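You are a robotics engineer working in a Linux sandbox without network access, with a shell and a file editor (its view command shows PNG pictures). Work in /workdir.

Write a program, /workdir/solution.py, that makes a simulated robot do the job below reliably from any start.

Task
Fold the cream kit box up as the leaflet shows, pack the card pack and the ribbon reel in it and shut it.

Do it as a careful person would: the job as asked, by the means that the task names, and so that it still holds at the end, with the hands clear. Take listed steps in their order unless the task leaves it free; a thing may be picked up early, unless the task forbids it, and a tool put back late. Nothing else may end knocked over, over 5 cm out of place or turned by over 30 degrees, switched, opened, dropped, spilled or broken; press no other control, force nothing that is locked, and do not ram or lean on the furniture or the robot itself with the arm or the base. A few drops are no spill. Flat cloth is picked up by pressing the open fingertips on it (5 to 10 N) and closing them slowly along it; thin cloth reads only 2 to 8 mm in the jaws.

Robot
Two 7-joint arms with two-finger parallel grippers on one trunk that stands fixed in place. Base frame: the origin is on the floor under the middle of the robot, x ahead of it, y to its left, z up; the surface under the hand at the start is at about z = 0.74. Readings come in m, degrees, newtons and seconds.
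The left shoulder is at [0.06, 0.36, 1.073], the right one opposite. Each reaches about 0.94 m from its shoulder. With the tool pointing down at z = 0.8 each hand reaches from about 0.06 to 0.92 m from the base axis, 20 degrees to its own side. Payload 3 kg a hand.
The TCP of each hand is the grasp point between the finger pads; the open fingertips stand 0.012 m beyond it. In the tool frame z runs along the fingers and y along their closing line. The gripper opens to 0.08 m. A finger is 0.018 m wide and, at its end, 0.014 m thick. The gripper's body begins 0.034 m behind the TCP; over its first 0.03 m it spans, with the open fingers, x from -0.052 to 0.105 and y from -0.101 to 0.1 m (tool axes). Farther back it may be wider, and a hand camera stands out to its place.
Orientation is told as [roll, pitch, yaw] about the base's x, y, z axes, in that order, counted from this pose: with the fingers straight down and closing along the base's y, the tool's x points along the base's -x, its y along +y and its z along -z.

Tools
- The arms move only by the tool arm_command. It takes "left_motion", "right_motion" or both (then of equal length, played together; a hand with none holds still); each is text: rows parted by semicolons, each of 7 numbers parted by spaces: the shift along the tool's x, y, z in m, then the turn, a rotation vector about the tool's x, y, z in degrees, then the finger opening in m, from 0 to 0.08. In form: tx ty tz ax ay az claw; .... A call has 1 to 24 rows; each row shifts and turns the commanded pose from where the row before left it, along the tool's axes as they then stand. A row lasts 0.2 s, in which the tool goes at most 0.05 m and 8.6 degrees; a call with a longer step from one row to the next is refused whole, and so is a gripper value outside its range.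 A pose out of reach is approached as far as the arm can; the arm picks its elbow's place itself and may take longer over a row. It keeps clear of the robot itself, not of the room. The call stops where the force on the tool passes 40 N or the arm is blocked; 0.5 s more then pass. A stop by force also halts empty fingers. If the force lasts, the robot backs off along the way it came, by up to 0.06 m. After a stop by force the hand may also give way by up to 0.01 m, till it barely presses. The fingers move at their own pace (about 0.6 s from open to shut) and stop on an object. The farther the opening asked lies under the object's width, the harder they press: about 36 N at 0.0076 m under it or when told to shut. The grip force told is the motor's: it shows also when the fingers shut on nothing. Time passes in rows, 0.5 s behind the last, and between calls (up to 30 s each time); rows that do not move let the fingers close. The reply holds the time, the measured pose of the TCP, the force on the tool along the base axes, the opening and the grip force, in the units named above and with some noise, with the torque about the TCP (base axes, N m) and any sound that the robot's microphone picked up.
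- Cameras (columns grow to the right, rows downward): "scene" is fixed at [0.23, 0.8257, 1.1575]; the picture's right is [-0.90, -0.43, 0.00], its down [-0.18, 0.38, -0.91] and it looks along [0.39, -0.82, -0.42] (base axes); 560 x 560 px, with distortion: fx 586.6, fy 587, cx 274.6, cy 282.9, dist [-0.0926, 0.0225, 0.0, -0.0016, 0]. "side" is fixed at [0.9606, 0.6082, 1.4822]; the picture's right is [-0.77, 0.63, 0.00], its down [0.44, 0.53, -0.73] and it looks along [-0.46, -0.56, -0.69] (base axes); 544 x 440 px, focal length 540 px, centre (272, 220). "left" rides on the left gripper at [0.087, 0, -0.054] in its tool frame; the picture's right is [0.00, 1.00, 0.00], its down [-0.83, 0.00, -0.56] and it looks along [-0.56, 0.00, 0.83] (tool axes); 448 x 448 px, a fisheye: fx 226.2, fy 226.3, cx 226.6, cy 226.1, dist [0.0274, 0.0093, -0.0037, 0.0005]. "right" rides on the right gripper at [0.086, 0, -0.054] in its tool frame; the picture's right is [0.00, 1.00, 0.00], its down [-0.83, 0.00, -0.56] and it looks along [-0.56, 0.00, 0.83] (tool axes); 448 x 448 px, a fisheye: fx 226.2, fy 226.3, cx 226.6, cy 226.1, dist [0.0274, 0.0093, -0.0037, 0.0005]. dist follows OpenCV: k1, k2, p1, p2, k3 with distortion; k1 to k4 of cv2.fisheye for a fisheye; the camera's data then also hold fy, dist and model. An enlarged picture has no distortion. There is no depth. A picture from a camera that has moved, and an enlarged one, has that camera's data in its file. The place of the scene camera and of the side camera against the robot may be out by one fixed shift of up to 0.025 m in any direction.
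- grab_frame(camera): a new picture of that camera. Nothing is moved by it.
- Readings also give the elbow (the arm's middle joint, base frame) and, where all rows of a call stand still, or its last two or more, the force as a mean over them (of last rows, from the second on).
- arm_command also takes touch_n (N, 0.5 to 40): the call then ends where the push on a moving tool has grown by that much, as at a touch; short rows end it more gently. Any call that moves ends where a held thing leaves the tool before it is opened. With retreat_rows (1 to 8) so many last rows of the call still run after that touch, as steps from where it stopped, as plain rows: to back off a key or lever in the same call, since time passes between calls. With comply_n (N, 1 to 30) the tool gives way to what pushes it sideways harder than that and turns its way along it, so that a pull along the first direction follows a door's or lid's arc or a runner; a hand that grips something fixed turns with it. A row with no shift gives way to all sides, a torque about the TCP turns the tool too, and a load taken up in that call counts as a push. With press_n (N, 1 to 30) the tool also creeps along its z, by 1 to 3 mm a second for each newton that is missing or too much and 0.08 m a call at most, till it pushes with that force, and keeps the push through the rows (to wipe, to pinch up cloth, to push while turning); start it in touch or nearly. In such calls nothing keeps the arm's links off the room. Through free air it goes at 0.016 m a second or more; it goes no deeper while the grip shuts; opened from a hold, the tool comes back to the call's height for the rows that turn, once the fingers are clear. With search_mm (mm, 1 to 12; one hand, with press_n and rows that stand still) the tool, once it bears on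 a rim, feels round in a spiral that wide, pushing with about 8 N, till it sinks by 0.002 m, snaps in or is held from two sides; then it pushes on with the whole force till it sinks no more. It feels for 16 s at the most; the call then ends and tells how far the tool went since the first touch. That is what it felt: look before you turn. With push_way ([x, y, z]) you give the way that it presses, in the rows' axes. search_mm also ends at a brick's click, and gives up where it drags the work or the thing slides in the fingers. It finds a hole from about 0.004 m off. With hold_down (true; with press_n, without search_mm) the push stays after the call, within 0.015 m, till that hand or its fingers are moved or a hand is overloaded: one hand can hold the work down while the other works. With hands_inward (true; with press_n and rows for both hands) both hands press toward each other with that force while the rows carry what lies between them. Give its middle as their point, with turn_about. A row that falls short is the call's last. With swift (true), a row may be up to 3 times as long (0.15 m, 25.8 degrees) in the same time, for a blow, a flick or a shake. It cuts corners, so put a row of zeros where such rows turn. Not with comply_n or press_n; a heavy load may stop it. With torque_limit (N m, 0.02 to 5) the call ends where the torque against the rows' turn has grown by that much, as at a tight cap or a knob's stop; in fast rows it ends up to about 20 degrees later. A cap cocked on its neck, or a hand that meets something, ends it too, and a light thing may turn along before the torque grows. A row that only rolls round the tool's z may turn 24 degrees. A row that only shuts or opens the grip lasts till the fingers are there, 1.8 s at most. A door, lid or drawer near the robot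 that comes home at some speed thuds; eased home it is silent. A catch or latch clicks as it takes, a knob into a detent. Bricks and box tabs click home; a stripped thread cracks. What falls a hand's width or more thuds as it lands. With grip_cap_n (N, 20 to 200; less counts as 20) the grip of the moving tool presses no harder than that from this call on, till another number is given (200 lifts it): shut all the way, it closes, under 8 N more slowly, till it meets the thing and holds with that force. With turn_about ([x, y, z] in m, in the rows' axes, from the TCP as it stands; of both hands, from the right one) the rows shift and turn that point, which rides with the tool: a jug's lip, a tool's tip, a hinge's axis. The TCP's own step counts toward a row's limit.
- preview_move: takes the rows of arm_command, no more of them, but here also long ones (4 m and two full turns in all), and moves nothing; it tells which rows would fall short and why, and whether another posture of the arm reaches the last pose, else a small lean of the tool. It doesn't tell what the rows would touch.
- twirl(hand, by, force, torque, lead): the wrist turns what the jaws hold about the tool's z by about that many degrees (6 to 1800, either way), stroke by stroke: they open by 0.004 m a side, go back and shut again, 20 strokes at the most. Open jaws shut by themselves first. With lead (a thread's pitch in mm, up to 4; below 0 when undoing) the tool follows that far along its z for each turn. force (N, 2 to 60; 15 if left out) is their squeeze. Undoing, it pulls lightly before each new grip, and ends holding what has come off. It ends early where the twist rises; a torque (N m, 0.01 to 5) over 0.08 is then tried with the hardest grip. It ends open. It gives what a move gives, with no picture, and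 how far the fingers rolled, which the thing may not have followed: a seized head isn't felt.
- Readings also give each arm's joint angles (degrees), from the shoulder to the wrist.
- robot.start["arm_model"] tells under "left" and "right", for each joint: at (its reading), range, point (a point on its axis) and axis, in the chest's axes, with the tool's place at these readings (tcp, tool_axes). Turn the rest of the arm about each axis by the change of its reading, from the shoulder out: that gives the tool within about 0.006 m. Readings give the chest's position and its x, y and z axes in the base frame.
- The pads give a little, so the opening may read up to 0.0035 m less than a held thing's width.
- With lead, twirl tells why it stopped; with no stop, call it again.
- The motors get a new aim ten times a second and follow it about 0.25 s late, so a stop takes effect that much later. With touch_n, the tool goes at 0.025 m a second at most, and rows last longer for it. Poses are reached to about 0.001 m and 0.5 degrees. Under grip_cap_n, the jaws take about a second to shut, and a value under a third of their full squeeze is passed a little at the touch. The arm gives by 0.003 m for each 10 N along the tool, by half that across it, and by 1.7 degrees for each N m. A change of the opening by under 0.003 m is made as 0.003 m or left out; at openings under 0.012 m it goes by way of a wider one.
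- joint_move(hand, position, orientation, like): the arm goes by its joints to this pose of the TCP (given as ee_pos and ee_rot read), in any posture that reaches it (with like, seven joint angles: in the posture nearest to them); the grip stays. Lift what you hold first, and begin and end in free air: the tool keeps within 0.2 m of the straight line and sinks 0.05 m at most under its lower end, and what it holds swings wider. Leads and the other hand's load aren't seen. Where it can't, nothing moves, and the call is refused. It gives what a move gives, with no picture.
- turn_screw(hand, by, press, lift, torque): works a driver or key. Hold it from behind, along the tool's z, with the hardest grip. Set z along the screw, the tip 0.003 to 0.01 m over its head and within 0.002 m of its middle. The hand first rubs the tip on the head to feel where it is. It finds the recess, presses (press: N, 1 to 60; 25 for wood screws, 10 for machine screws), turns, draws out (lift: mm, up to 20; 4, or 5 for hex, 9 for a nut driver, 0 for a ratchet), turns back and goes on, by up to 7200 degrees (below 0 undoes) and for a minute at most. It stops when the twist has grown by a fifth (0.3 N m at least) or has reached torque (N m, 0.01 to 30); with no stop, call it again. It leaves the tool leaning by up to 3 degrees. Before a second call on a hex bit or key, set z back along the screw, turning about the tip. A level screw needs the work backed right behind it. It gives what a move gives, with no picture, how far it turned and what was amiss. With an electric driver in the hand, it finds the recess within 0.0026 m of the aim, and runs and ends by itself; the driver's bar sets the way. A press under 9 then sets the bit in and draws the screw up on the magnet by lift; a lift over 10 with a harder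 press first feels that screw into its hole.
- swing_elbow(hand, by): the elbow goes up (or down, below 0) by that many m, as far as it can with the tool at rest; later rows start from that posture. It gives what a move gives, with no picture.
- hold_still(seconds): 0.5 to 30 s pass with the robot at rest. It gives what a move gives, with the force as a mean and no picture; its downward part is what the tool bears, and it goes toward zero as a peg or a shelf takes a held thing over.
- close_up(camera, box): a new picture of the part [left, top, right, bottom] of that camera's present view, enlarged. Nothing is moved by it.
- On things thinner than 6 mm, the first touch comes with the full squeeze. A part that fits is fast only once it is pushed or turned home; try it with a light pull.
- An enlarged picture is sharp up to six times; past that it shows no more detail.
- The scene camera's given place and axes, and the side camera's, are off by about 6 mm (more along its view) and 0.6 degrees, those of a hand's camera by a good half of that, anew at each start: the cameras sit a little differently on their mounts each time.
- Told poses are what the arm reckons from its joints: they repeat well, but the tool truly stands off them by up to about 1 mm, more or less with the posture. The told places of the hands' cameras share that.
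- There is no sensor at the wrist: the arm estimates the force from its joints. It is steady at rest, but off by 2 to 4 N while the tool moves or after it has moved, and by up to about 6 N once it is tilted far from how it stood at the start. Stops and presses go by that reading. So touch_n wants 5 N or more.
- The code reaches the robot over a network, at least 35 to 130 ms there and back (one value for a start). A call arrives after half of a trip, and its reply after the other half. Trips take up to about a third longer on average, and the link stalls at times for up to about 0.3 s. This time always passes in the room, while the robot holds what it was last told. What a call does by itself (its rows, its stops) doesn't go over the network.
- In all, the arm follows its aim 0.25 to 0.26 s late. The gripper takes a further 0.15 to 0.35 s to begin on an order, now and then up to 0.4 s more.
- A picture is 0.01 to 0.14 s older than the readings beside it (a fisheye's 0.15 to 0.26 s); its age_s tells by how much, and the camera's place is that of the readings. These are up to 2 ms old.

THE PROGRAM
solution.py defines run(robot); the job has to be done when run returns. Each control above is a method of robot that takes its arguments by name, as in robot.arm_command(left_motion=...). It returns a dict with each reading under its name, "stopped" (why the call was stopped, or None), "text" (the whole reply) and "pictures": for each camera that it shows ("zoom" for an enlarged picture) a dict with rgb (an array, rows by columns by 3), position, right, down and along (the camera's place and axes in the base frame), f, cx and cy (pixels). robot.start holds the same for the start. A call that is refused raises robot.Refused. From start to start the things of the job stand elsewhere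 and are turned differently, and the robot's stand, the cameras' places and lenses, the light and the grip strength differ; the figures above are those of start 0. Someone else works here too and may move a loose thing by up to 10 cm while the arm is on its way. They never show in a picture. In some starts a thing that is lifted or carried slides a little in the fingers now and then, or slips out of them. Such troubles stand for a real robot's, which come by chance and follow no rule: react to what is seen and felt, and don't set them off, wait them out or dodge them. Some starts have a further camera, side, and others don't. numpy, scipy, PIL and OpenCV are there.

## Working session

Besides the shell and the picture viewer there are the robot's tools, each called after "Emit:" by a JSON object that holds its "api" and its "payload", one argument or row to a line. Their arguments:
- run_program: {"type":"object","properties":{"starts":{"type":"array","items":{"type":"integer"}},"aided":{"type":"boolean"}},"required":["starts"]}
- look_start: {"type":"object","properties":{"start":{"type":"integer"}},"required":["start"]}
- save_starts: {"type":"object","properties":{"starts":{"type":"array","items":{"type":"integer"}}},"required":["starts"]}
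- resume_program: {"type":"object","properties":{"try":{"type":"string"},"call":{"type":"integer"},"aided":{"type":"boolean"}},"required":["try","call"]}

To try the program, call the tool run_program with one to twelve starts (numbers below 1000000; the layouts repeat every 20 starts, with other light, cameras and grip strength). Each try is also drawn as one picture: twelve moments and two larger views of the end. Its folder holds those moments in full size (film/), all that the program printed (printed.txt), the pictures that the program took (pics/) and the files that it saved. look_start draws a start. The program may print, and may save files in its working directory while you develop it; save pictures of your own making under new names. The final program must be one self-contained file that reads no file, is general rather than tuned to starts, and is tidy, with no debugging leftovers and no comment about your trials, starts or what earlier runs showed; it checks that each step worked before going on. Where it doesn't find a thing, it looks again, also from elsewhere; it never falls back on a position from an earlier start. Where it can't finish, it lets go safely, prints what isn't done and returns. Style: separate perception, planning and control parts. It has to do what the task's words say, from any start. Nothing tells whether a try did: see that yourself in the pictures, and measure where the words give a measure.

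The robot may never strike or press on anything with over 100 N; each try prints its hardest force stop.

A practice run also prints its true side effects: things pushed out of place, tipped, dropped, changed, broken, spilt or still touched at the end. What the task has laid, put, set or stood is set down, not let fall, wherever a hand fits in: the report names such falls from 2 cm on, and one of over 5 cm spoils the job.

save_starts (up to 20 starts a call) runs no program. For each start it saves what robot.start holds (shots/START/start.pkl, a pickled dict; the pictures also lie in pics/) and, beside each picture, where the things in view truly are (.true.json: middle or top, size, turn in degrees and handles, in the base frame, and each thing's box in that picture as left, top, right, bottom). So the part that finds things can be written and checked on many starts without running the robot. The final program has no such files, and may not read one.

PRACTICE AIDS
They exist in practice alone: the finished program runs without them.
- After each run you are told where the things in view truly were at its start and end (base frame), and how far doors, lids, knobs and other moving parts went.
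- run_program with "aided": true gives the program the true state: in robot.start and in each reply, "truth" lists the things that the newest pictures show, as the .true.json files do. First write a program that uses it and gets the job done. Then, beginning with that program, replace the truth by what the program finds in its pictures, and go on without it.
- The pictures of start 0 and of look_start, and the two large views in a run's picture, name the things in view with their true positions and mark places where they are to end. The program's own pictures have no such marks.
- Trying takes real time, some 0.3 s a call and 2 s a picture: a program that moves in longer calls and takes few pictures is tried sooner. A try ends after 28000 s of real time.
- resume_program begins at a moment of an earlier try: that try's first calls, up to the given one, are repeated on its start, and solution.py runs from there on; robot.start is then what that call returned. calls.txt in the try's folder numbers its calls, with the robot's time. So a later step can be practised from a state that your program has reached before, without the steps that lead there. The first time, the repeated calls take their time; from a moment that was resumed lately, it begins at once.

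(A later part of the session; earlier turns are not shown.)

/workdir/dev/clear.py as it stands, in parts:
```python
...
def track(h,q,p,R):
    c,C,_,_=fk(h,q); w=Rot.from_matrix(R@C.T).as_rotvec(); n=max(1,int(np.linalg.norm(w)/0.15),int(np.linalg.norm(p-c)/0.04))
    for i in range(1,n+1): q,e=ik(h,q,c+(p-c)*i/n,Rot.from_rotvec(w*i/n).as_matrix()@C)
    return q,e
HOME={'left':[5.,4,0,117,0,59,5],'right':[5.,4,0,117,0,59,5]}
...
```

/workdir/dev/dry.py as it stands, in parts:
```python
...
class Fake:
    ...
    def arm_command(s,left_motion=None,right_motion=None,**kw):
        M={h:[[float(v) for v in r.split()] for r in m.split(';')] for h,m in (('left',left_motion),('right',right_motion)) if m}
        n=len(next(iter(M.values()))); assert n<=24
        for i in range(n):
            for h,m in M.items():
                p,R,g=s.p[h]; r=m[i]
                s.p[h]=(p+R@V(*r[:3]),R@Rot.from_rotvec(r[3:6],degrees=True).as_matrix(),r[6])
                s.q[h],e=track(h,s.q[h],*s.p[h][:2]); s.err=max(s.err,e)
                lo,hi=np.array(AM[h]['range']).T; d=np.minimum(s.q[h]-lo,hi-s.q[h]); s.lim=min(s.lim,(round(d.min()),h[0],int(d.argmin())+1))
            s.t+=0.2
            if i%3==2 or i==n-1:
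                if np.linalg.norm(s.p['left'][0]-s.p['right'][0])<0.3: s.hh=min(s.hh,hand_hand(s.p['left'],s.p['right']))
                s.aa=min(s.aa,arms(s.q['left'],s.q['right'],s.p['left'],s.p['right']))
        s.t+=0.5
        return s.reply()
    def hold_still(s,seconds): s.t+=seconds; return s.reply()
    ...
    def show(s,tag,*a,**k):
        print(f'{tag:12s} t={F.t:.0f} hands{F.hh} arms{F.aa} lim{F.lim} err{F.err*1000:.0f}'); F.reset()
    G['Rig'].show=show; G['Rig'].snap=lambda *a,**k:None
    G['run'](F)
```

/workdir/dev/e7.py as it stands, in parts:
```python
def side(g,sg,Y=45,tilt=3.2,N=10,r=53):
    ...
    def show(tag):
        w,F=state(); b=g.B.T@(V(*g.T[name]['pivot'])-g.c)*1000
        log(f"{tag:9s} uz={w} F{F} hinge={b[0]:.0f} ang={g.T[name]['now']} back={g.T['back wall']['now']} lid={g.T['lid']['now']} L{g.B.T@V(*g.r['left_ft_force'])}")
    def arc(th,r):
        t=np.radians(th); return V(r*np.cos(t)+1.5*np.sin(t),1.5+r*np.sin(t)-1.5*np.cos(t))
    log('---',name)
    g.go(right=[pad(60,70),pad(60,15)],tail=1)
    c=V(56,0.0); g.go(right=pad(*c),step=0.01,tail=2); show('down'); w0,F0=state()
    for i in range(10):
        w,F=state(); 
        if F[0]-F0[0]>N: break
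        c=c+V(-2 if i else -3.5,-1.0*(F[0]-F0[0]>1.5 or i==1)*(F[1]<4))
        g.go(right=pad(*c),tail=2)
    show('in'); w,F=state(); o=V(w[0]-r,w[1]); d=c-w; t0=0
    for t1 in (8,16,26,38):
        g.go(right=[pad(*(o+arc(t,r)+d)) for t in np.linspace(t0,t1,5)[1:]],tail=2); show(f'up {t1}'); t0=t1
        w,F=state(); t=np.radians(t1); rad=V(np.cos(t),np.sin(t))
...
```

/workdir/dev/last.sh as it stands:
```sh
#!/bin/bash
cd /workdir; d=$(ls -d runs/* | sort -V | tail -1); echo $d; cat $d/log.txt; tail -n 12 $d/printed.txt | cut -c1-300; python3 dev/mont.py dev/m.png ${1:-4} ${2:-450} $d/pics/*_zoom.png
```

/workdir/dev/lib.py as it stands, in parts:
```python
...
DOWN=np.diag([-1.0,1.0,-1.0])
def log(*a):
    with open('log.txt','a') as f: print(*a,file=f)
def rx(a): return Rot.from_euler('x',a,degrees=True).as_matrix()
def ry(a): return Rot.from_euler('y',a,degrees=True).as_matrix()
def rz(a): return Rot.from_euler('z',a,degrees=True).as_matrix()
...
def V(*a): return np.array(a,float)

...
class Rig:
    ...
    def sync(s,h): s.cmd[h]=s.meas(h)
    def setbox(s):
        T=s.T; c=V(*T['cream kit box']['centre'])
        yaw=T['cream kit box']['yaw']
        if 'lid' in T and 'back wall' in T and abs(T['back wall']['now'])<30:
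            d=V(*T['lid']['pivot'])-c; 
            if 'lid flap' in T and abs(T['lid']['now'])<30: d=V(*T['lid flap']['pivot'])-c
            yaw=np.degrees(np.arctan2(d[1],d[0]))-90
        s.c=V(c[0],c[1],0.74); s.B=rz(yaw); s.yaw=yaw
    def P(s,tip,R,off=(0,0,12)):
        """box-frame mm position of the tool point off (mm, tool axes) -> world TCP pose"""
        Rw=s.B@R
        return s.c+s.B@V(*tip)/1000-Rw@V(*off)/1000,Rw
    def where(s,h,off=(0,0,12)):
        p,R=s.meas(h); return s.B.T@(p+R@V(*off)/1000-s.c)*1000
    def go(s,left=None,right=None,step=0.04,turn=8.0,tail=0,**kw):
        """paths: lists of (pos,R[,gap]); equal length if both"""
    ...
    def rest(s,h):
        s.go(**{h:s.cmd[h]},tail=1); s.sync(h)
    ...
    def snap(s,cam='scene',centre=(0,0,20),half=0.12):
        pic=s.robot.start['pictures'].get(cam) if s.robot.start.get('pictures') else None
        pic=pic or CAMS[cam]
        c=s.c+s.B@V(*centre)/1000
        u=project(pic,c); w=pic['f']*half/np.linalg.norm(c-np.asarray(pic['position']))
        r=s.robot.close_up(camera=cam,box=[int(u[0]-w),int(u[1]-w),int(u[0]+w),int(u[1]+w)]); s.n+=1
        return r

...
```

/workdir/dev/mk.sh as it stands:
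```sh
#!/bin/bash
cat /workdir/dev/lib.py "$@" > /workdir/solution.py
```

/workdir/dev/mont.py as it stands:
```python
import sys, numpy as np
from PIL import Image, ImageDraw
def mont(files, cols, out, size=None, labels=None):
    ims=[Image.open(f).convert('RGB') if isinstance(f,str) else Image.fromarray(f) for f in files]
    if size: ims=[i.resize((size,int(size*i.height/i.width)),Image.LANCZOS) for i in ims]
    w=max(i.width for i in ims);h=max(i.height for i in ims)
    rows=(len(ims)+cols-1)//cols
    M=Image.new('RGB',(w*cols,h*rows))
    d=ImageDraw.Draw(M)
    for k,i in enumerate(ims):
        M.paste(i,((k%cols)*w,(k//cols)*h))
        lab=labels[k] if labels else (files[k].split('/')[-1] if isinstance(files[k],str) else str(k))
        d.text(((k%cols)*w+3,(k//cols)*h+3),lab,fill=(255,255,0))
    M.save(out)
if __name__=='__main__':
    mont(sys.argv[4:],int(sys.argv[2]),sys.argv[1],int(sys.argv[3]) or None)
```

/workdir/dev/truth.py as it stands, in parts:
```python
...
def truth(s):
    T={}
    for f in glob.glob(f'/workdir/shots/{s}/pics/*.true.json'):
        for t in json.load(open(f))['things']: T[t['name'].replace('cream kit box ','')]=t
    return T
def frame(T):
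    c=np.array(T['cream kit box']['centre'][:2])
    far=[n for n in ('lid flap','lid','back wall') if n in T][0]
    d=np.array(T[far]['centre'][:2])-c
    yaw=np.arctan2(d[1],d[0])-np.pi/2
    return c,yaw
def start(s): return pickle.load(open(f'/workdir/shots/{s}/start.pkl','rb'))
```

```bash
cd /workdir; bash dev/last.sh 3 450 | cut -c1-190
```

```text
runs/012_start16
hold       #4 t=7 L [  0.  159.6   7.3] e[0. 0. 0.] F[-10.3   3.3  28.2] box[0 0 1] y4 t0
--- left side
down      uz=[55.9  0.7] F[0.3 3.6] hinge=-87 ang=0.0 back=-0.1 lid=0.1 L[-9.9  3.1 28.1]
in        uz=[50.4  0.4] F[11.6  4.4] hinge=-84 ang=-0.0 back=-0.1 lid=0.1 L[-5.2  2.7 26.8]
up 8      uz=[48.9  4.7] F[ 8.9 -2.8] hinge=-83 ang=4.6 back=-0.1 lid=0.1 L[-3.8  0.5 28.2]
up 16     uz=[48.2 12.3] F[ 6.4 -1. ] hinge=-83 ang=10.4 back=-0.6 lid=1.8 L[-3.6  0.5 28.2]
up 26     uz=[40.8 21.7] F[-0.5 -0.9] hinge=-81 ang=-0.2 back=-0.2 lid=0.3 L[-1.5  1.3 29.4]
up 38     uz=[33.2 30.3] F[ 2.  -0.9] hinge=-81 ang=-0.2 back=-0.2 lid=0.3 L[-1.4  1.3 29.4]
rel       uz=[57.9  3.1] F[0.6 2. ] hinge=-81 ang=-0.2 back=-0.2 lid=0.3 L[-1.4  1.2 29.5]
60        uz=[29.5 40. ] F[-1.3 -1.8] hinge=-81 ang=-0.2 back=-0.2 lid=0.3 L[-1.3  1.3 29.4]
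90        uz=[ 1.5 41.8] F[ 1.5 -1. ] hinge=-81 ang=-0.2 back=-0.2 lid=0.3 L[-1.5  1.2 29.6]
o120      uz=[-19.8  39. ] F[ 0.2 -1.6] hinge=-81 ang=-0.2 back=-0.2 lid=0.3 L[-1.4  1.2 29.4]
rel       uz=[39.9 42. ] F[0.8 0.1] hinge=-81 ang=-0.2 back=-0.2 lid=0.3 L[-1.3  1.2 29.4]
o140      uz=[-30.7  29.3] F[ 1.5 -3.4] hinge=-81 ang=-0.2 back=-0.2 lid=0.3 L[-1.3  1.3 29.5]
rel       uz=[40.6 41.6] F[-1.4  0.6] hinge=-81 ang=-0.2 back=-0.2 lid=0.3 L[-1.3  1.3 29.5]
o155      uz=[-36.9  20.4] F[ 0.8 -0.4] hinge=-81 ang=-0.2 back=-0.2 lid=0.3 L[-1.2  1.2 29.5]
rel       uz=[40.4 41.6] F[-0.8  1.5] hinge=-81 ang=-0.2 back=-0.2 lid=0.3 L[-0.7  1.  28.5]
o168      uz=[-39.9  10.9] F[0.6 1.2] hinge=-81 ang=-0.2 back=-0.2 lid=0.3 L[-1.2  1.2 29.6]
rel       uz=[40.5 41.6] F[-1.1 -0.6] hinge=-81 ang=-0.2 back=-0.2 lid=0.3 L[-1.2  1.3 29.5]
--- right side
down      uz=[56.   0.5] F[-0.9  1. ] hinge=86 ang=-0.0 back=-0.2 lid=0.3 L[-1.6  3.1 27.2]
in        uz=[51.1  0.1] F[11.6  3.4] hinge=84 ang=-0.1 back=-0.2 lid=0.2 L[-2.9  2.5 28.4]
up 8      uz=[49.  4.] F[11.4  0.9] hinge=82 ang=3.9 back=-0.2 lid=0.2 L[-5.8  4.3 29.6]
up 16     uz=[48.5 12. ] F[ 6.8 -1.7] hinge=82 ang=10.0 back=-0.3 lid=1.9 L[-5.7  4.3 29.5]
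up 26     uz=[41.3 19.7] F[-1.6 -0.9] hinge=81 ang=-0.2 back=-0.2 lid=0.2 L[-6.5  3.9 27.2]
up 38     uz=[33.7 28.5] F[ 0.8 -0.8] hinge=81 ang=-0.2 back=-0.2 lid=0.2 L[-6.4  3.8 27. ]
rel       uz=[57.   2.1] F[-0.1 -0.5] hinge=81 ang=-0.2 back=-0.2 lid=0.2 L[-6.5  3.9 27.1]
60        uz=[28.1 40. ] F[-0.2 -1.5] hinge=81 ang=-0.2 back=-0.2 lid=0.2 L[-6.3  3.8 27.1]
90        uz=[ 1.  41.4] F[-0.3  0.7] hinge=81 ang=-0.2 back=-0.2 lid=0.2 L[-6.2  3.7 27.2]
o120      uz=[-19.9  38. ] F[ 0.  -0.6] hinge=81 ang=-0.2 back=-0.2 lid=0.2 L[-6.2  3.8 27.2]
rel       uz=[39.5 41.6] F[-2.7 -0.9] hinge=81 ang=-0.1 back=-0.2 lid=0.2 L[-6.1  3.8 27.2]
o140      uz=[-31.6  28.9] F[0.7 1.5] hinge=81 ang=-0.1 back=-0.2 lid=0.2 L[-6.1  3.8 27. ]
rel       uz=[39.8 41.1] F[-1.2 -0.6] hinge=81 ang=-0.1 back=-0.2 lid=0.2 L[-6.   3.6 27.2]
o155      uz=[-38.   19.6] F[-2.5  0.6] hinge=81 ang=-0.1 back=-0.2 lid=0.2 L[-5.8  3.8 27. ]
rel       uz=[39.3 41. ] F[-0.6 -1.2] hinge=81 ang=-0.1 back=-0.2 lid=0.2 L[-5.9  3.8 27.2]
o168      uz=[-40.8  10.5] F[-1.3  1.3] hinge=81 ang=-0.1 back=-0.2 lid=0.2 L[-5.7  3.8 27. ]
rel       uz=[39.8 40.5] F[-0.4 -0.6] hinge=81 ang=-0.1 back=-0.2 lid=0.2 L[-4.1  4.  26.4]
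+25s       #51 t=126 R [86.3 37.1 90.8] e[0. 0. 0.] F[ 0.9 -1.8 -0.7] box[-5  0  2] y4 t0 | left side=-0.1 | right side=-0.1
```

```bash
cd /workdir; cat > dev/e8.py <<'E'
def prise(g,sg,Y=0,r=53,P=6.5,sched=((73,12),(69,19),(65,25),(61,30))):
    name='left side' if sg<0 else 'right side'
    def pose(phi,gap,uB,z):
        return g.P((sg*(86.5+uB),Y,z),ry(-sg*phi)@rz(90)@DOWN,(0,sg*(gap/2+14),12))+(gap/1000,)
    def show(tag):
        gap=g.r['right_finger_gap']*1000
        a=g.where('right',(0,-sg*gap/2,12)); b=g.where('right',(0,sg*(gap/2+14),12)); F=g.B.T@V(*g.r['right_ft_force']); T=g.B.T@V(*g.r['right_ft_torque'])
        p=g.B.T@(V(*g.T[name]['pivot'])-g.c)*1000
        log(f"{tag:9s} A={sg*a[0]-86.5:.1f},{a[2]:.1f} B={sg*b[0]-86.5:.1f},{b[2]:.1f} gap={gap:.1f} grip={g.r['right_gripper_force']} F{F} Ty={T[1]:.2f} hinge={sg*p[0]-86.5:.0f} ang={g.T[name]['now']}")
    log('---',name)
    uB=r+3-94
    g.go(right=[pose(-1.5,80,uB,70),pose(-1.5,80,uB,12)],tail=1)
    g.go(right=pose(-1.5,80,uB,3),step=0.005,tail=2); show('down')
    g.go(right=pose(-1.5,80,uB,3-P),step=0.003,tail=2); show('press')
    p0=-1.5
    for gap,phi in sched:
        g.go(right=pose(p0,gap,uB,3-P),step=0.001,tail=3); show(f'gap {gap}')
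        g.go(right=[pose(f,gap,uB,3-P) for f in np.linspace(p0,phi,6)[1:]],tail=2); show(f'phi {phi}'); p0=phi
    g.snap('scene',(0,0,40),0.2)
    g.go(right=pose(p0,gap,uB,8),step=0.003,tail=1); show('up')
    g.go(right=pose(p0,80,uB,10),tail=3); show('open')
    g.go(right=[pose(p0,80,uB,50),pose(0,80,uB,90)],tail=1); show('away')
def run(robot):
    g=Rig(robot); g.setbox()
    g.go(right=g.P((-100,-20,200),rz(90)@DOWN)+(0.08,))
    prise(g,-1); g.setbox()
    prise(g,1)
E
bash dev/mk.sh dev/e8.py
```

```text
(no output)
```

Emit:
{"api": "run_program", "payload": {
  "starts": [16],
  "aided": true
}}

```text
start 16: the program ran to its end; ended at 29 s after 19 calls; force stops 0; side effects: none; picture: runs/013_start16/film.png
truly, at the start (base frame, m): cream kit box middle [0.537, 0.017, 0.741], turned 4.0 degrees; card pack middle [0.539, -0.259, 0.756], turned -85.0 degrees; cream kit box inside top [0.536, 0.019, 0.743], turned 4.0 degrees; ribbon reel middle [0.669, -0.255, 0.756], turned -88.0 degrees; cream kit box right back ear middle [0.643, 0.117, 0.741], turned to 0.0 degrees (shut 90.0, open 0.0); cream kit box right lid wing middle [0.625, 0.208, 0.741], turned to 0.0 degrees (shut 90.0, open 0.0); cream kit box right side middle [0.649, 0.025, 0.741], turned to -0.0 degrees (shut 90.0, open 0.0); cream kit box back wall middle [0.53, 0.11, 0.741], turned to -0.0 degrees (shut 90.0, open 0.0); cream kit box lid middle [0.524, 0.198, 0.741], turned to -0.0 degrees (shut 90.0, open 0.0); leaflet middle [0.888, -0.013, 0.873], turned -93.0 degrees; cream kit box right front ear middle [0.656, -0.067, 0.741], turned to -0.0 degrees (shut 90.0, open 0.0); cream kit box lid flap middle [0.519, 0.281, 0.741], turned to 0.0 degrees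 (shut 90.0, open 0.0); goods board middle [0.609, -0.257, 0.744], turned -88.0 degrees; cream kit box left back ear middle [0.417, 0.102, 0.741], turned to 0.0 degrees (shut 90.0, open 0.0); cream kit box front wall middle [0.543, -0.076, 0.741], turned to -0.0 degrees (shut 90.0, open 0.0); cream kit box left lid wing middle [0.423, 0.194, 0.741], turned to 0.0 degrees (shut 90.0, open 0.0)
truly, at the end (base frame, m): cream kit box middle [0.541, 0.019, 0.741], turned 4.0 degrees; card pack middle [0.539, -0.259, 0.756], turned -85.0 degrees; cream kit box inside top [0.541, 0.02, 0.743], turned 4.0 degrees; ribbon reel middle [0.669, -0.255, 0.756], turned -88.0 degrees; cream kit box right side middle [0.654, 0.027, 0.742], turned to 0.0 degrees (shut 90.0, open 0.0); cream kit box back wall middle [0.535, 0.112, 0.741], turned to 0.0 degrees (shut 90.0, open 0.0); cream kit box front wall middle [0.548, -0.074, 0.742], turned to 0.0 degrees (shut 90.0, open 0.0); cream kit box right back ear middle [0.648, 0.119, 0.742], turned to 0.1 degrees (shut 90.0, open 0.0); cream kit box right front ear middle [0.661, -0.066, 0.742], turned to 0.1 degrees (shut 90.0, open 0.0); cream kit box wall top middle [0.55, -0.104, 0.742], turned to -0.0 degrees (shut 90.0, open 0.0); cream kit box left side middle [0.428, 0.011, 0.742], turned to 0.5 degrees (shut 90.0, open 0.0); cream kit box inner wall middle [0.552, -0.134, 0.742], turned to -0.0 degrees (shut 90.0, open 0.0); cream kit box left back ear middle [0.422, 0.103, 0.742], turned to 0.0 degrees (shut 90.0, open 0.0); cream kit box left front ear middle [0.435, -0.082, 0.742], turned to -0.0 degrees (shut 90.0, open 0.0); cream kit box lid middle [0.529, 0.199, 0.742], turned to 0.0 degrees (shut 90.0, open 0.0);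 cream kit box right lid wing middle [0.63, 0.21, 0.742], turned to 0.0 degrees (shut 90.0, open 0.0)
truly, parts that move: cream kit box right back ear turns from 90 (shut) to 0 (open) degrees: 0 at the start, 0 to 0.1 on the way, 0.1 at the end; cream kit box right lid wing turns from 90 (shut) to 0 (open) degrees: 0 at the start, 0 to 0 on the way, 0 at the end; cream kit box right side turns from 90 (shut) to 0 (open) degrees: -0 at the start, -0 to -0 on the way, 0 at the end; cream kit box back wall turns from 90 (shut) to 0 (open) degrees: -0 at the start, -0 to -0 on the way, 0 at the end; cream kit box lid turns from 90 (shut) to 0 (open) degrees: -0 at the start, -0 to -0 on the way, 0 at the end; cream kit box right front ear turns from 90 (shut) to 0 (open) degrees: -0 at the start, -0 to 0.1 on the way, 0.1 at the end; cream kit box lid flap turns from 90 (shut) to 0 (open) degrees: 0 at the start, 0 to 0 on the way, 0 at the end; cream kit box left back ear turns from 90 (shut) to 0 (open) degrees: 0 at the start, 0 to 0 on the way, 0 at the end
```

```bash
cd /workdir; bash dev/last.sh 3 450 | cut -c1-190
```

```text
runs/013_start16
--- left side
down      A=55.9,0.7 B=-38.2,3.1 gap=80.1 grip=0.1 F[ 1.1 -0.7 -0.5] Ty=0.10 hinge=1 ang=-0.0
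press     A=55.3,0.1 B=-38.5,2.9 gap=79.8 grip=0.1 F[-4.5 -5.3 15.2] Ty=0.03 hinge=1 ang=0.0
gap 73    A=51.3,0.3 B=-36.3,3.0 gap=73.6 grip=2.4 F[-9.7 -6.5 17.1] Ty=0.02 hinge=-1 ang=0.1
phi 12    A=45.5,18.7 B=-39.1,1.9 gap=72.3 grip=0.1 F[-4.6  0.5  8. ] Ty=-0.63 hinge=-4 ang=0.5
gap 69    A=42.8,17.9 B=-38.1,1.7 gap=68.6 grip=0.0 F[-5.8  0.9  9.1] Ty=-0.56 hinge=-3 ang=0.5
phi 19    A=39.5,27.5 B=-39.0,1.8 gap=68.6 grip=0.0 F[-4.  -1.2  8.4] Ty=-0.29 hinge=-4 ang=0.5
gap 65    A=36.2,26.4 B=-37.5,1.8 gap=63.7 grip=0.0 F[-5.3 -0.9  8.1] Ty=-0.32 hinge=-3 ang=0.5
phi 25    A=32.7,33.4 B=-37.9,1.6 gap=63.4 grip=0.1 F[-6.5 -1.7  9.1] Ty=-0.37 hinge=-3 ang=0.5
gap 61    A=29.3,31.9 B=-37.5,1.7 gap=59.3 grip=0.1 F[-5.4 -2.7  9.4] Ty=-0.28 hinge=-3 ang=0.5
phi 30    A=26.0,37.6 B=-37.9,1.6 gap=59.3 grip=0.1 F[-4.9 -2.2  9.1] Ty=-0.22 hinge=-3 ang=0.5
up        A=26.0,46.3 B=-38.6,9.1 gap=60.6 grip=0.0 F[-0.8 -0.6 -0.7] Ty=0.03 hinge=-4 ang=0.5
open      A=43.0,57.7 B=-38.5,10.8 gap=80.1 grip=0.1 F[ 0.3 -1.6 -0.9] Ty=0.04 hinge=-4 ang=0.5
away      A=55.7,90.7 B=-38.4,90.9 gap=80.1 grip=0.0 F[-0.6 -1.4  0.4] Ty=-0.12 hinge=-4 ang=0.5
--- right side
   !  out of reach, approached as far as the arm can: row 5 (row 5: the arm would meet the other arm; short by 0.035 m and 0.0 degrees)
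ABORT None [17.8, 14.9, 4.8, 104.0, -1.5, 61.2, 23.0] [20.0, 36.7, 17.5, 105.6, -15.2, 40.6, -48.5]
abort      #17 t=29 L [106.7  96.4 285.1] e[ 0.1 -0.1  0. ] F[-1.5  0.4  0. ] R [33.3 -0.9 76.3] e[-69.3  -0.9  65.7] F[-1.7  1.3 -1.6] box[0 0 1] y4 t0
```

```bash
cd /workdir; cat > dev/prim.py <<'E'
UP=V(0,0,1)
def rot(axis,a): return Rot.from_rotvec(np.asarray(axis,float)*np.radians(a)).as_matrix()
def force(g,h): return g.B.T@V(*g.r[h+'_ft_force'])
def angles(g,names): return ' '.join(f"{n}={g.T[n]['now']}"+('' if g.T[n]['t']==g.r['t'] else '*') for n in names if n in g.T)
def boxnow(g):
    b=g.T['cream kit box']; return "box%s y%d t%d"%(np.round(g.B.T@(V(*b['centre'])-g.c)*1000).astype(int)[:2],b['yaw'],b['tilt'])
def hold(g,h,tip,R,n=28,gap=0.08):
    low=9*abs(R[2,0])+(gap*500+14)*abs(R[2,1]); tip=V(tip[0],tip[1],(tip[2] if len(tip)>2 else 3)+low)
    g.go(**{h:[g.P(tip+V(0,0,15),R)+(gap,)]})
    g.go(**{h:g.P(tip+V(0,0,2),R)},step=0.007,tail=2); F0=force(g,h)
    way=list(g.cmd[h][1].T@V(0,0,-1)); p,Rw=g.cmd[h]
    sh=V(0.06,0.36 if h=='left' else -0.36,p[2])-p; sh*=0.0035*n/28/np.linalg.norm(sh)
    g.go(**{h:[(p+sh*min(1,max(0,k-1)/4),Rw) for k in range(9)]},press_n=n,hold_down=True,push_way=way)
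    log(f'hold {h} {g.where(h)} F{force(g,h)-F0} tare{F0}',boxnow(g))
def release(g,h,dz=70):
    g.sync(h); p,R=g.cmd[h]; g.go(**{h:[(p+V(0,0,0.012),R),(p+V(0,0,dz/1000),R)]},tail=1); g.sync(h)
class Fold:
    def __init__(s,g,h,name,hinge,out,yaw,r,tilt=3.2,watch=(),lean=0):
        s.g,s.h,s.name,s.r=g,h,name,r; s.o=V(*hinge,0); s.out=V(*out,0); s.watch=[name,*watch]
        R0=rot(s.out,lean)@rz(yaw)@DOWN; s.off=(0,40*np.sign(R0[:,1]@s.out),12); s.R=rot(np.cross(UP,s.out),tilt)@R0
    def pad(s,u,z): return s.g.P(s.o+s.out*u+UP*z,s.R,s.off)+(0.08,)
    def go(s,pts,**kw): return s.g.go(**{s.h:[s.pad(*p) for p in pts]},**kw)
    def state(s):
        w=s.g.where(s.h,s.off)-s.o; F=force(s.g,s.h); return V(w@s.out,w[2]),V(F@s.out,F[2])
    def show(s,tag):
        w,F=s.state(); log(f"{tag:7s} #{s.g.n} uz={w} F{F} {angles(s.g,s.watch)} {boxnow(s.g)}")
    def arc(s,th,r):
        t=np.radians(th); return V(r*np.cos(t)+1.5*np.sin(t),1.5+r*np.sin(t)-1.5*np.cos(t))
    def lift(s,N=9,stops=(10,22,40),above=70):
        r=s.r; log('--- lift',s.name)
        s.go([(r+7,above),(r+7,15)],tail=1)
        c=V(r+3,0.0); s.go([c],step=0.01,tail=2); s.show('down'); w0,F0=s.state()
        for i in range(10):
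            w,F=s.state()
            if F[0]-F0[0]>N: break
            c=c+V(-2 if i else -3.5,-1.0*(F[0]-F0[0]>1.5 or i==1)*(F[1]<4))
            s.go([c],tail=2)
        s.show('in'); w,F=s.state(); o=V(w[0]-r,w[1]); d=c-w; t0=0
        for t1 in stops:
            s.go([o+s.arc(t,r)+d for t in np.linspace(t0,t1,6)[1:]],tail=2); s.show(f'up {t1}'); t0=t1
            w,F=s.state(); t=np.radians(t1); rad=V(np.cos(t),np.sin(t))
            d=d+V(1,0.5)*np.clip((F@rad-N*(1-t1/100))*0.4,-2,2)
        s.go([(r+5,32)],step=0.01,tail=1); s.show('rel')
    def sweep(s,tops=(165,),above=None,rr=None):
        r=s.r; rr=rr or r-11; log('--- sweep',s.name)
        if above: s.go([(r+7,above)])
        s.go([(r+7,15),(r+5,4)],step=0.02,tail=1)
        s.go([s.arc(t,r)-V(0,max(0,9-(t-10)*0.1)) for t in range(14,61,4)],step=0.01,tail=2); s.show('60')
        s.go([(r*0.28,rr),(1.5,rr)],step=0.01,tail=2); s.show('90')
        for t1 in tops:
            s.go([s.arc(t,rr) for t in np.linspace(90,t1,8)],step=0.01,tail=2); s.show(f'o{t1}')
            s.go([s.arc(t,rr) for t in np.linspace(t1,90,6)]+[(r-10,rr)],step=0.02,tail=2); s.show('rel')
        s.go([(r-10,90)])
E
cat > dev/e9.py <<'E'
def run(robot):
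    g=Rig(robot); g.setbox()
    RH=ry(10)@DOWN; RH=ry(-12)@DOWN
    g.go(left=g.P((-100,60,150),RH)+(0.08,),right=g.P((60,-120,200),rz(90)@DOWN)+(0.08,))
    hold(g,'left',(-105,12),RH); g.show('h1')
    f=Fold(g,'right','right side',(86.5,-25),(1,0),90,53); f.lift(); g.show('liftR')
    f.go([(58,90)]); g.go(right=g.P((60,-160,130),f.R)); release(g,'left'); g.setbox()
    RH=ry(-8)@rz(-180)@DOWN
    g.go(left=[g.P((0,90,130),rz(-90)@DOWN),g.P((60,20,100),RH)],right=[g.P((-20,-160,130),f.R),g.P((-100,-100,130),f.R)])
    hold(g,'left',(62,15),RH); g.show('h2')
    f=Fold(g,'right','left side',(-86.5,-28),(-1,0),90,53); f.lift(); g.show('liftL')
    f.go([(58,90)]); g.go(right=g.P((-100,-60,130),f.R)); release(g,'left'); g.setbox()
    RL=rx(-32)@rz(90)@DOWN
    g.go(left=[g.P((0,140,130),rz(-90)@DOWN),g.P((0,160,120),DOWN),g.P((0,180,80),RL)])
    hold(g,'left',(0,165),RL); g.show('h3')
    Fold(g,'right','left side',(-86.5,30),(-1,0),90,53,watch=['lid']).sweep((120,140,155,168),70); g.show('sweepL')
    g.setbox()
    Fold(g,'right','right side',(86.5,30),(1,0),90,53,watch=['lid']).sweep((175,),90); g.show('sweepR')
    robot.hold_still(seconds=25); g.rest('right'); g.show('+25s',['left side','right side'])
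    g.snap('scene',(0,0,40),0.2)
E
sed -i 's#lib.py "$@"#lib.py /workdir/dev/prim.py "$@"#' dev/mk.sh
python3 - <<'E'
s=open('/workdir/dev/dry.py').read()
s=s.replace("G['run'](F)","G['angles']=lambda *a:''\n    G['run'](F)")
s=s.replace("s.t+=0.5\n","s.t+=0.5\n")
open('/workdir/dev/dry.py','w').write(s)
E
sed -i 's/for i in range(10):/for i in range(10 if hasattr(s.g.robot,"twirl") else 1):/' dev/prim.py
bash dev/mk.sh dev/e9.py; python3 dev/dry.py 16; python3 dev/dry.py 16 0.46 0.15 0;
```

```text
h1           t=8 hands(66, 'bar', 'bar') arms(93, 'l7', 'w6') lim(26, 'l', 4) err0
liftR        t=19 hands(56, 'block', 'bar') arms(47, 'l7', 'fore2') lim(48, 'r', 2) err0
h2           t=33 hands(13, 'pilot', 'bar') arms(45, 'l7', 'pilot') lim(30, 'l', 7) err0
liftL        t=44 hands(-12, 'pilot', 'bar') arms(-5, 'l7', 'bar') lim(33, 'r', 4) err0
h3           t=60 hands(1, 'pilot', 'bar') arms(1, 'l7', 'bar') lim(33, 'r', 4) err0
sweepL       t=91 hands(32, 'cam', 'block') arms(45, 'cam', 'l7') lim(36, 'r', 4) err0
sweepR       t=106 hands(32, 'cam', 'block') arms(43, 'cam', 'l7') lim(42, 'r', 2) err0
+25s         t=132 hands(54, 'cam', 'bar') arms(74, 'w6', 'w6') lim(54, 'r', 2) err0
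h1           t=8 hands(66, 'bar', 'bar') arms(111, 'l7', 'bar') lim(0, 'l', 4) err5
liftR        t=19 hands(57, 'block', 'bar') arms(65, 'l7', 'w6') lim(45, 'r', 2) err0
h2           t=33 hands(13, 'pilot', 'bar') arms(45, 'l7', 'pilot') lim(4, 'l', 7) err0
liftL        t=44 hands(-13, 'pilot', 'bar') arms(-6, 'l7', 'bar') lim(42, 'r', 4) err0
h3           t=60 hands(1, 'pilot', 'bar') arms(0, 'l7', 'bar') lim(20, 'l', 4) err0
sweepL       t=91 hands(31, 'cam', 'block') arms(44, 'cam', 'l7') lim(49, 'r', 4) err0
sweepR       t=106 hands(31, 'cam', 'block') arms(42, 'cam', 'l7') lim(37, 'r', 2) err0
+25s         t=132 hands(53, 'cam', 'bar') arms(120, 'cam', 'l7') lim(48, 'r', 2) err0
```

```bash
cd /workdir; python3 - <<'E'
import sys; sys.path.insert(0,'dev')
from clear import *
for h in AM: 
    if h in('left','right'): print(h,AM[h]['range'])
for h in ('left','right'):
  for p in ((0.45,0.0),(0.6,0.0),(0.45,0.17),(0.6,0.17),(0.5,0.35),(0.55,-0.2)):
    out=[]
    for sg in (-1,1):
        q,e=track(h,HOME[h],V(*p,0.8),DOWN); y=0
        while e<1e-3 and abs(y)<300:
            y+=sg*5; q,e=track(h,q,V(*p,0.8),rz(y)@DOWN)
            lo,hi=np.array(AM[h]['range']).T
            if min((q-lo).min(),(hi-q).min())<1: break
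        out.append(y)
    print(h,p,out)
E
```

```text
left [[-164.0, 164.0], [-99.0, 99.0], [-164.0, 164.0], [6.0, 174.0], [-164.0, 164.0], [-33.0, 179.0], [-209.0, 119.0]]
right [[-164.0, 164.0], [-99.0, 99.0], [-164.0, 164.0], [6.0, 174.0], [-164.0, 164.0], [-33.0, 179.0], [-209.0, 119.0]]
left (0.45, 0.0) [-295, 80]
left (0.6, 0.0) [-275, 95]
left (0.45, 0.17) [-275, 105]
left (0.6, 0.17) [-265, 115]
left (0.5, 0.35) [-245, 140]
left (0.55, -0.2) [-280, 75]
right (0.45, 0.0) [-80, 295]
right (0.6, 0.0) [-95, 275]
right (0.45, 0.17) [-65, 295]
right (0.6, 0.17) [-80, 275]
right (0.5, 0.35) [0, 0]
right (0.55, -0.2) [-115, 265]
```

```bash
cd /workdir; sed -i "s/RH=ry(-8)@rz(-180)@DOWN/RH=ry(8)@rz(-180)@DOWN/" dev/e9.py; python3 - <<'E'
s=open('/workdir/dev/dry.py').read()
s=s.replace("""err{F.err*1000:.0f}')""","""err{F.err*1000:.0f}',*([np.round(F.q['left']),np.round(F.q['right'])] if os.environ.get('Q') else []))""")
open('/workdir/dev/dry.py','w').write(s)
E
bash dev/mk.sh dev/e9.py; Q=1 python3 dev/dry.py 16; Q=1 python3 dev/dry.py 16 0.5 0.15 0
```

```text
h1           t=8 hands(66, 'bar', 'bar') arms(93, 'l7', 'w6') lim(26, 'l', 4) err0 [ 40.  29.  -1. 136. -49.  10.  91.] [ 15.  18.  11. 114.  -4.  49. -65.]
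liftR        t=19 hands(56, 'block', 'bar') arms(47, 'l7', 'fore2') lim(48, 'r', 2) err0 [ 40.  29.  -1. 136. -49.  10.  91.] [ 23.  48.  10.  90.  -8.  45. -58.]
h2           t=33 hands(38, 'pilot', 'bar') arms(67, 'w6', 'pilot') lim(30, 'l', 7) err0 [  -7.   55.   41.  100.  -40.   49. -123.] [ 17.   7.  17. 141.  -1.  34. -59.]
liftL        t=44 hands(7, 'block', 'bar') arms(9, 'w6', 'pilot') lim(33, 'r', 4) err0 [  -7.   55.   41.  100.  -40.   49. -123.] [ 30.  25.  10. 136. -21.  18. -35.]
h3           t=60 hands(38, 'pilot', 'bar') arms(3, 'w6', 'pilot') lim(33, 'r', 4) err0 [-19.  34.  36. 135.  58.  14.  47.] [ 21.   9.  18. 141.  -9.  28. -47.]
sweepL       t=91 hands(32, 'cam', 'block') arms(45, 'cam', 'l7') lim(36, 'r', 4) err0 [-19.  34.  36. 135.  58.  14.  47.] [ 28.  23.  17. 127. -18.  29. -35.]
sweepR       t=106 hands(32, 'cam', 'block') arms(43, 'cam', 'l7') lim(42, 'r', 2) err0 [-19.  34.  36. 135.  58.  14.  47.] [ 22.  45.  17.  87. -13.  53. -51.]
+25s         t=132 hands(54, 'cam', 'bar') arms(75, 'w6', 'w6') lim(54, 'r', 2) err0 [-19.  34.  36. 135.  58.  14.  47.] [ 22.  45.  17.  87. -13.  53. -51.]
h1           t=8 hands(66, 'bar', 'bar') arms(111, 'l7', 'bar') lim(2, 'l', 7) err0 [  10.   23.   10.  147. -100.    8.  117.] [ 22.  23.  18. 107.  -9.  52. -46.]
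liftR        t=19 hands(57, 'block', 'bar') arms(62, 'l7', 'w6') lim(39, 'r', 2) err0 [  10.   23.   10.  147. -100.    8.  117.] [ 30.  56.  15.  76. -13.  52. -43.]
h2           t=33 hands(38, 'pilot', 'bar') arms(42, 'w6', 'pilot') lim(7, 'l', 7) err0 [ -18.   42.   36.  120.  -37.   38. -136.] [ 25.  17.  24. 129.  -7.  38. -36.]
liftL        t=44 hands(6, 'block', 'bar') arms(-11, 'w6', 'pilot') lim(47, 'r', 4) err0 [ -18.   42.   36.  120.  -37.   38. -136.] [ 39.  34.  15. 118. -24.  28. -17.]
h3           t=60 hands(38, 'pilot', 'bar') arms(-21, 'w6', 'pilot') lim(25, 'l', 4) err0 [-33.  29.  30. 141.  48.  24.  39.] [ 32.  19.  21. 126. -16.  35. -25.]
sweepL       t=91 hands(31, 'cam', 'block') arms(44, 'cam', 'l7') lim(48, 'r', 2) err0 [-33.  29.  30. 141.  48.  24.  39.] [ 39.  35.  19. 107. -21.  40. -19.]
sweepR       t=106 hands(31, 'cam', 'block') arms(42, 'cam', 'l7') lim(30, 'r', 2) err0 [-33.  29.  30. 141.  48.  24.  39.] [ 33.  57.  19.  66. -16.  62. -38.]
+25s         t=132 hands(53, 'cam', 'bar') arms(87, 'w6', 'pilot') lim(42, 'r', 2) err0 [-33.  29.  30. 141.  48.  24.  39.] [ 33.  57.  19.  66. -16.  62. -38.]
```

```bash
cd /workdir; python3 - <<'E'
import sys; sys.path.insert(0,'dev')
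from clear import *
for s in range(20):
    T=TR.truth(s); c,y=TR.frame(T); L=T.get('leaflet'); B=T['goods board']
    o=f"{s:2d} box {c[0]:.3f} {c[1]:.3f} {np.degrees(y):5.1f}"
    if L:
        R=rz(L['yaw']); d=R@V(0,1,0); d*=np.sign(d[0]); a=R@V(1,0,0); m=V(*L['centre'])-d*L['size'][1]/2
        e=sorted([m+a*0.21,m-a*0.21],key=lambda p:p[1]); o+=f" | leaf ({e[0][0]:.3f},{e[0][1]:.2f})-({e[1][0]:.3f},{e[1][1]:.2f})"
    P=np.array([V(*B['centre'])+rz(B['yaw'])@V(i*0.06,j*0.15,0) for i in(-1,1) for j in(-1,1)])
    o+=f" | board x {P[:,0].min():.2f}-{P[:,0].max():.2f} ymax {P[:,1].max():.3f} | pack {T['card pack']['centre'][:2]} {T['card pack']['yaw']:.0f} reel {T['ribbon reel']['centre'][:2] if 'ribbon reel' in T else ''} {list(TR.start(s)['pictures'])[3:]} ch{TR.start(s)['chest position']}"
    print(o)
E
```

```text
 0 box 0.623 0.159  29.2 | leaf (0.839,-0.07)-(0.773,0.34) | board x 0.51-0.82 ymax -0.097 | pack [0.593, -0.164] -85 reel [0.723, -0.16] ['side'] ch[0.0001, 0.0, 1.073]
 1 box 0.539 0.065 -13.8 | leaf (0.704,-0.07)-(0.740,0.34) | board x 0.45-0.77 ymax -0.145 | pack [0.54, -0.22] -98 reel [0.668, -0.245] ['side'] ch[-0.0001, 0.0001, 1.0731]
 2 box 0.471 0.112   0.6 | leaf (0.615,-0.09)-(0.615,0.33) | board x 0.33-0.63 ymax -0.135 | pack [0.551, -0.203] 91 reel [0.421, -0.198] ['side'] ch[-0.0001, 0.0001, 1.073]
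 3 box 0.403 0.160 -19.4 | leaf (0.694,-0.06)-(0.635,0.36) | board x 0.29-0.60 ymax -0.091 | pack [0.512, -0.161] 100 reel [0.383, -0.176] ['side'] ch[0.0001, 0.0, 1.073]
 4 box 0.644 0.160  23.9 | board x 0.40-0.72 ymax -0.081 | pack [0.623, -0.17] 120 reel [0.507, -0.23] ['side'] ch[0.0002, -0.0001, 1.0729]
 5 box 0.504 0.095  26.8 | leaf (0.722,-0.14)-(0.722,0.28) | board x 0.38-0.70 ymax -0.090 | pack [0.47, -0.202] -73 reel [0.596, -0.17] ['side'] ch[-0.0001, -0.0001, 1.073]
 6 box 0.450 0.129 -21.2 | leaf (0.627,-0.13)-(0.764,0.27) | board x 0.28-0.61 ymax -0.056 | pack [0.507, -0.212] 65 reel [0.392, -0.151] ['side'] ch[0.0001, -0.0, 1.0732]
 7 box 0.583 0.136  -4.3 | board x 0.34-0.67 ymax -0.056 | pack [0.572, -0.139] 112 reel [0.449, -0.181] ['side'] ch[0.0002, -0.0001, 1.0731]Traceback (most recent call last):
  File "<stdin>", line 4, in <module>
KeyError: 'goods board'
```

```bash
cd /workdir; python3 - <<'E'
import sys; sys.path.insert(0,'dev')
from clear import *
for s in range(8,20):
    T=TR.truth(s); c,y=TR.frame(T); L=T.get('leaflet'); B=T.get('goods board')
    o=f"{s:2d} box {c[0]:.3f} {c[1]:.3f} {np.degrees(y):5.1f}"
    if L:
        R=rz(L['yaw']); d=R@V(0,1,0); d*=np.sign(d[0]); a=R@V(1,0,0); m=V(*L['centre'])-d*L['size'][1]/2
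        e=sorted([m+a*0.21,m-a*0.21],key=lambda p:p[1]); o+=f" | leaf ({e[0][0]:.3f},{e[0][1]:.2f})-({e[1][0]:.3f},{e[1][1]:.2f})"
    if B:
      P=np.array([V(*B['centre'])+rz(B['yaw'])@V(i*0.06,j*0.15,0) for i in(-1,1) for j in(-1,1)])
      o+=f" | board x {P[:,0].min():.2f}-{P[:,0].max():.2f} ymax {P[:,1].max():.3f}"
    o+=f" | pack {T['card pack']['centre'][:2]} {T['card pack']['yaw']:.0f} reel {T['ribbon reel']['centre'][:2] if 'ribbon reel' in T else ''} {'side' in TR.start(s)['pictures']}"
    print(o)
E
python3 dev/mont.py dev/m.png 5 300 $(for s in $(seq 0 19); do ls shots/$s/pics/*_left.png; done)
```

```text
 8 box 0.398 0.003  11.5 | leaf (0.668,-0.15)-(0.639,0.27) | pack [0.353, -0.31] -81 reel [0.482, -0.296] True
 9 box 0.632 0.091 -20.9 | board x 0.45-0.77 ymax -0.141 | pack [0.678, -0.216] 104 reel [0.55, -0.24] True
10 box 0.414 0.158  13.4 | leaf (0.651,-0.10)-(0.738,0.31) | board x 0.30-0.61 ymax -0.094 | pack [0.528, -0.162] 99 reel [0.399, -0.175] True
11 box 0.686 0.090  14.5 | board x 0.58-0.89 ymax -0.179 | pack [0.662, -0.247] -92 reel [0.792, -0.257] True
12 box 0.569 0.107  -6.1 | board x 0.52-0.83 ymax -0.127 | pack [0.606, -0.199] -84 reel [0.736, -0.192] True
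13 box 0.459 0.169  -3.5 | board x 0.32-0.64 ymax -0.064 | pack [0.414, -0.151] -111 reel [0.533, -0.204] True
14 box 0.531 0.016   9.2 | board x 0.40-0.73 ymax -0.177 | pack [0.497, -0.294] -71 reel [0.623, -0.26] True
15 box 0.422 0.168   0.2 | leaf (0.586,0.03)-(0.666,0.44) | board x 0.36-0.67 ymax -0.085 | pack [0.446, -0.186] -76 reel [0.573, -0.162] True
16 box 0.537 0.017   3.9 | leaf (0.781,-0.22)-(0.803,0.20) | board x 0.46-0.76 ymax -0.192 | pack [0.539, -0.259] -85 reel [0.669, -0.255] True
17 box 0.487 0.134 -17.0 | leaf (0.616,-0.05)-(0.689,0.37) | board x 0.35-0.67 ymax -0.109 | pack [0.444, -0.211] -76 reel [0.572, -0.185] True
18 box 0.567 0.097 -27.3 | board x 0.43-0.74 ymax -0.149 | pack [0.659, -0.216] 98 reel [0.529, -0.226] True
19 box 0.572 0.113   8.9 | board x 0.39-0.71 ymax -0.141 | pack [0.483, -0.219] -102 reel [0.608, -0.254] True
```

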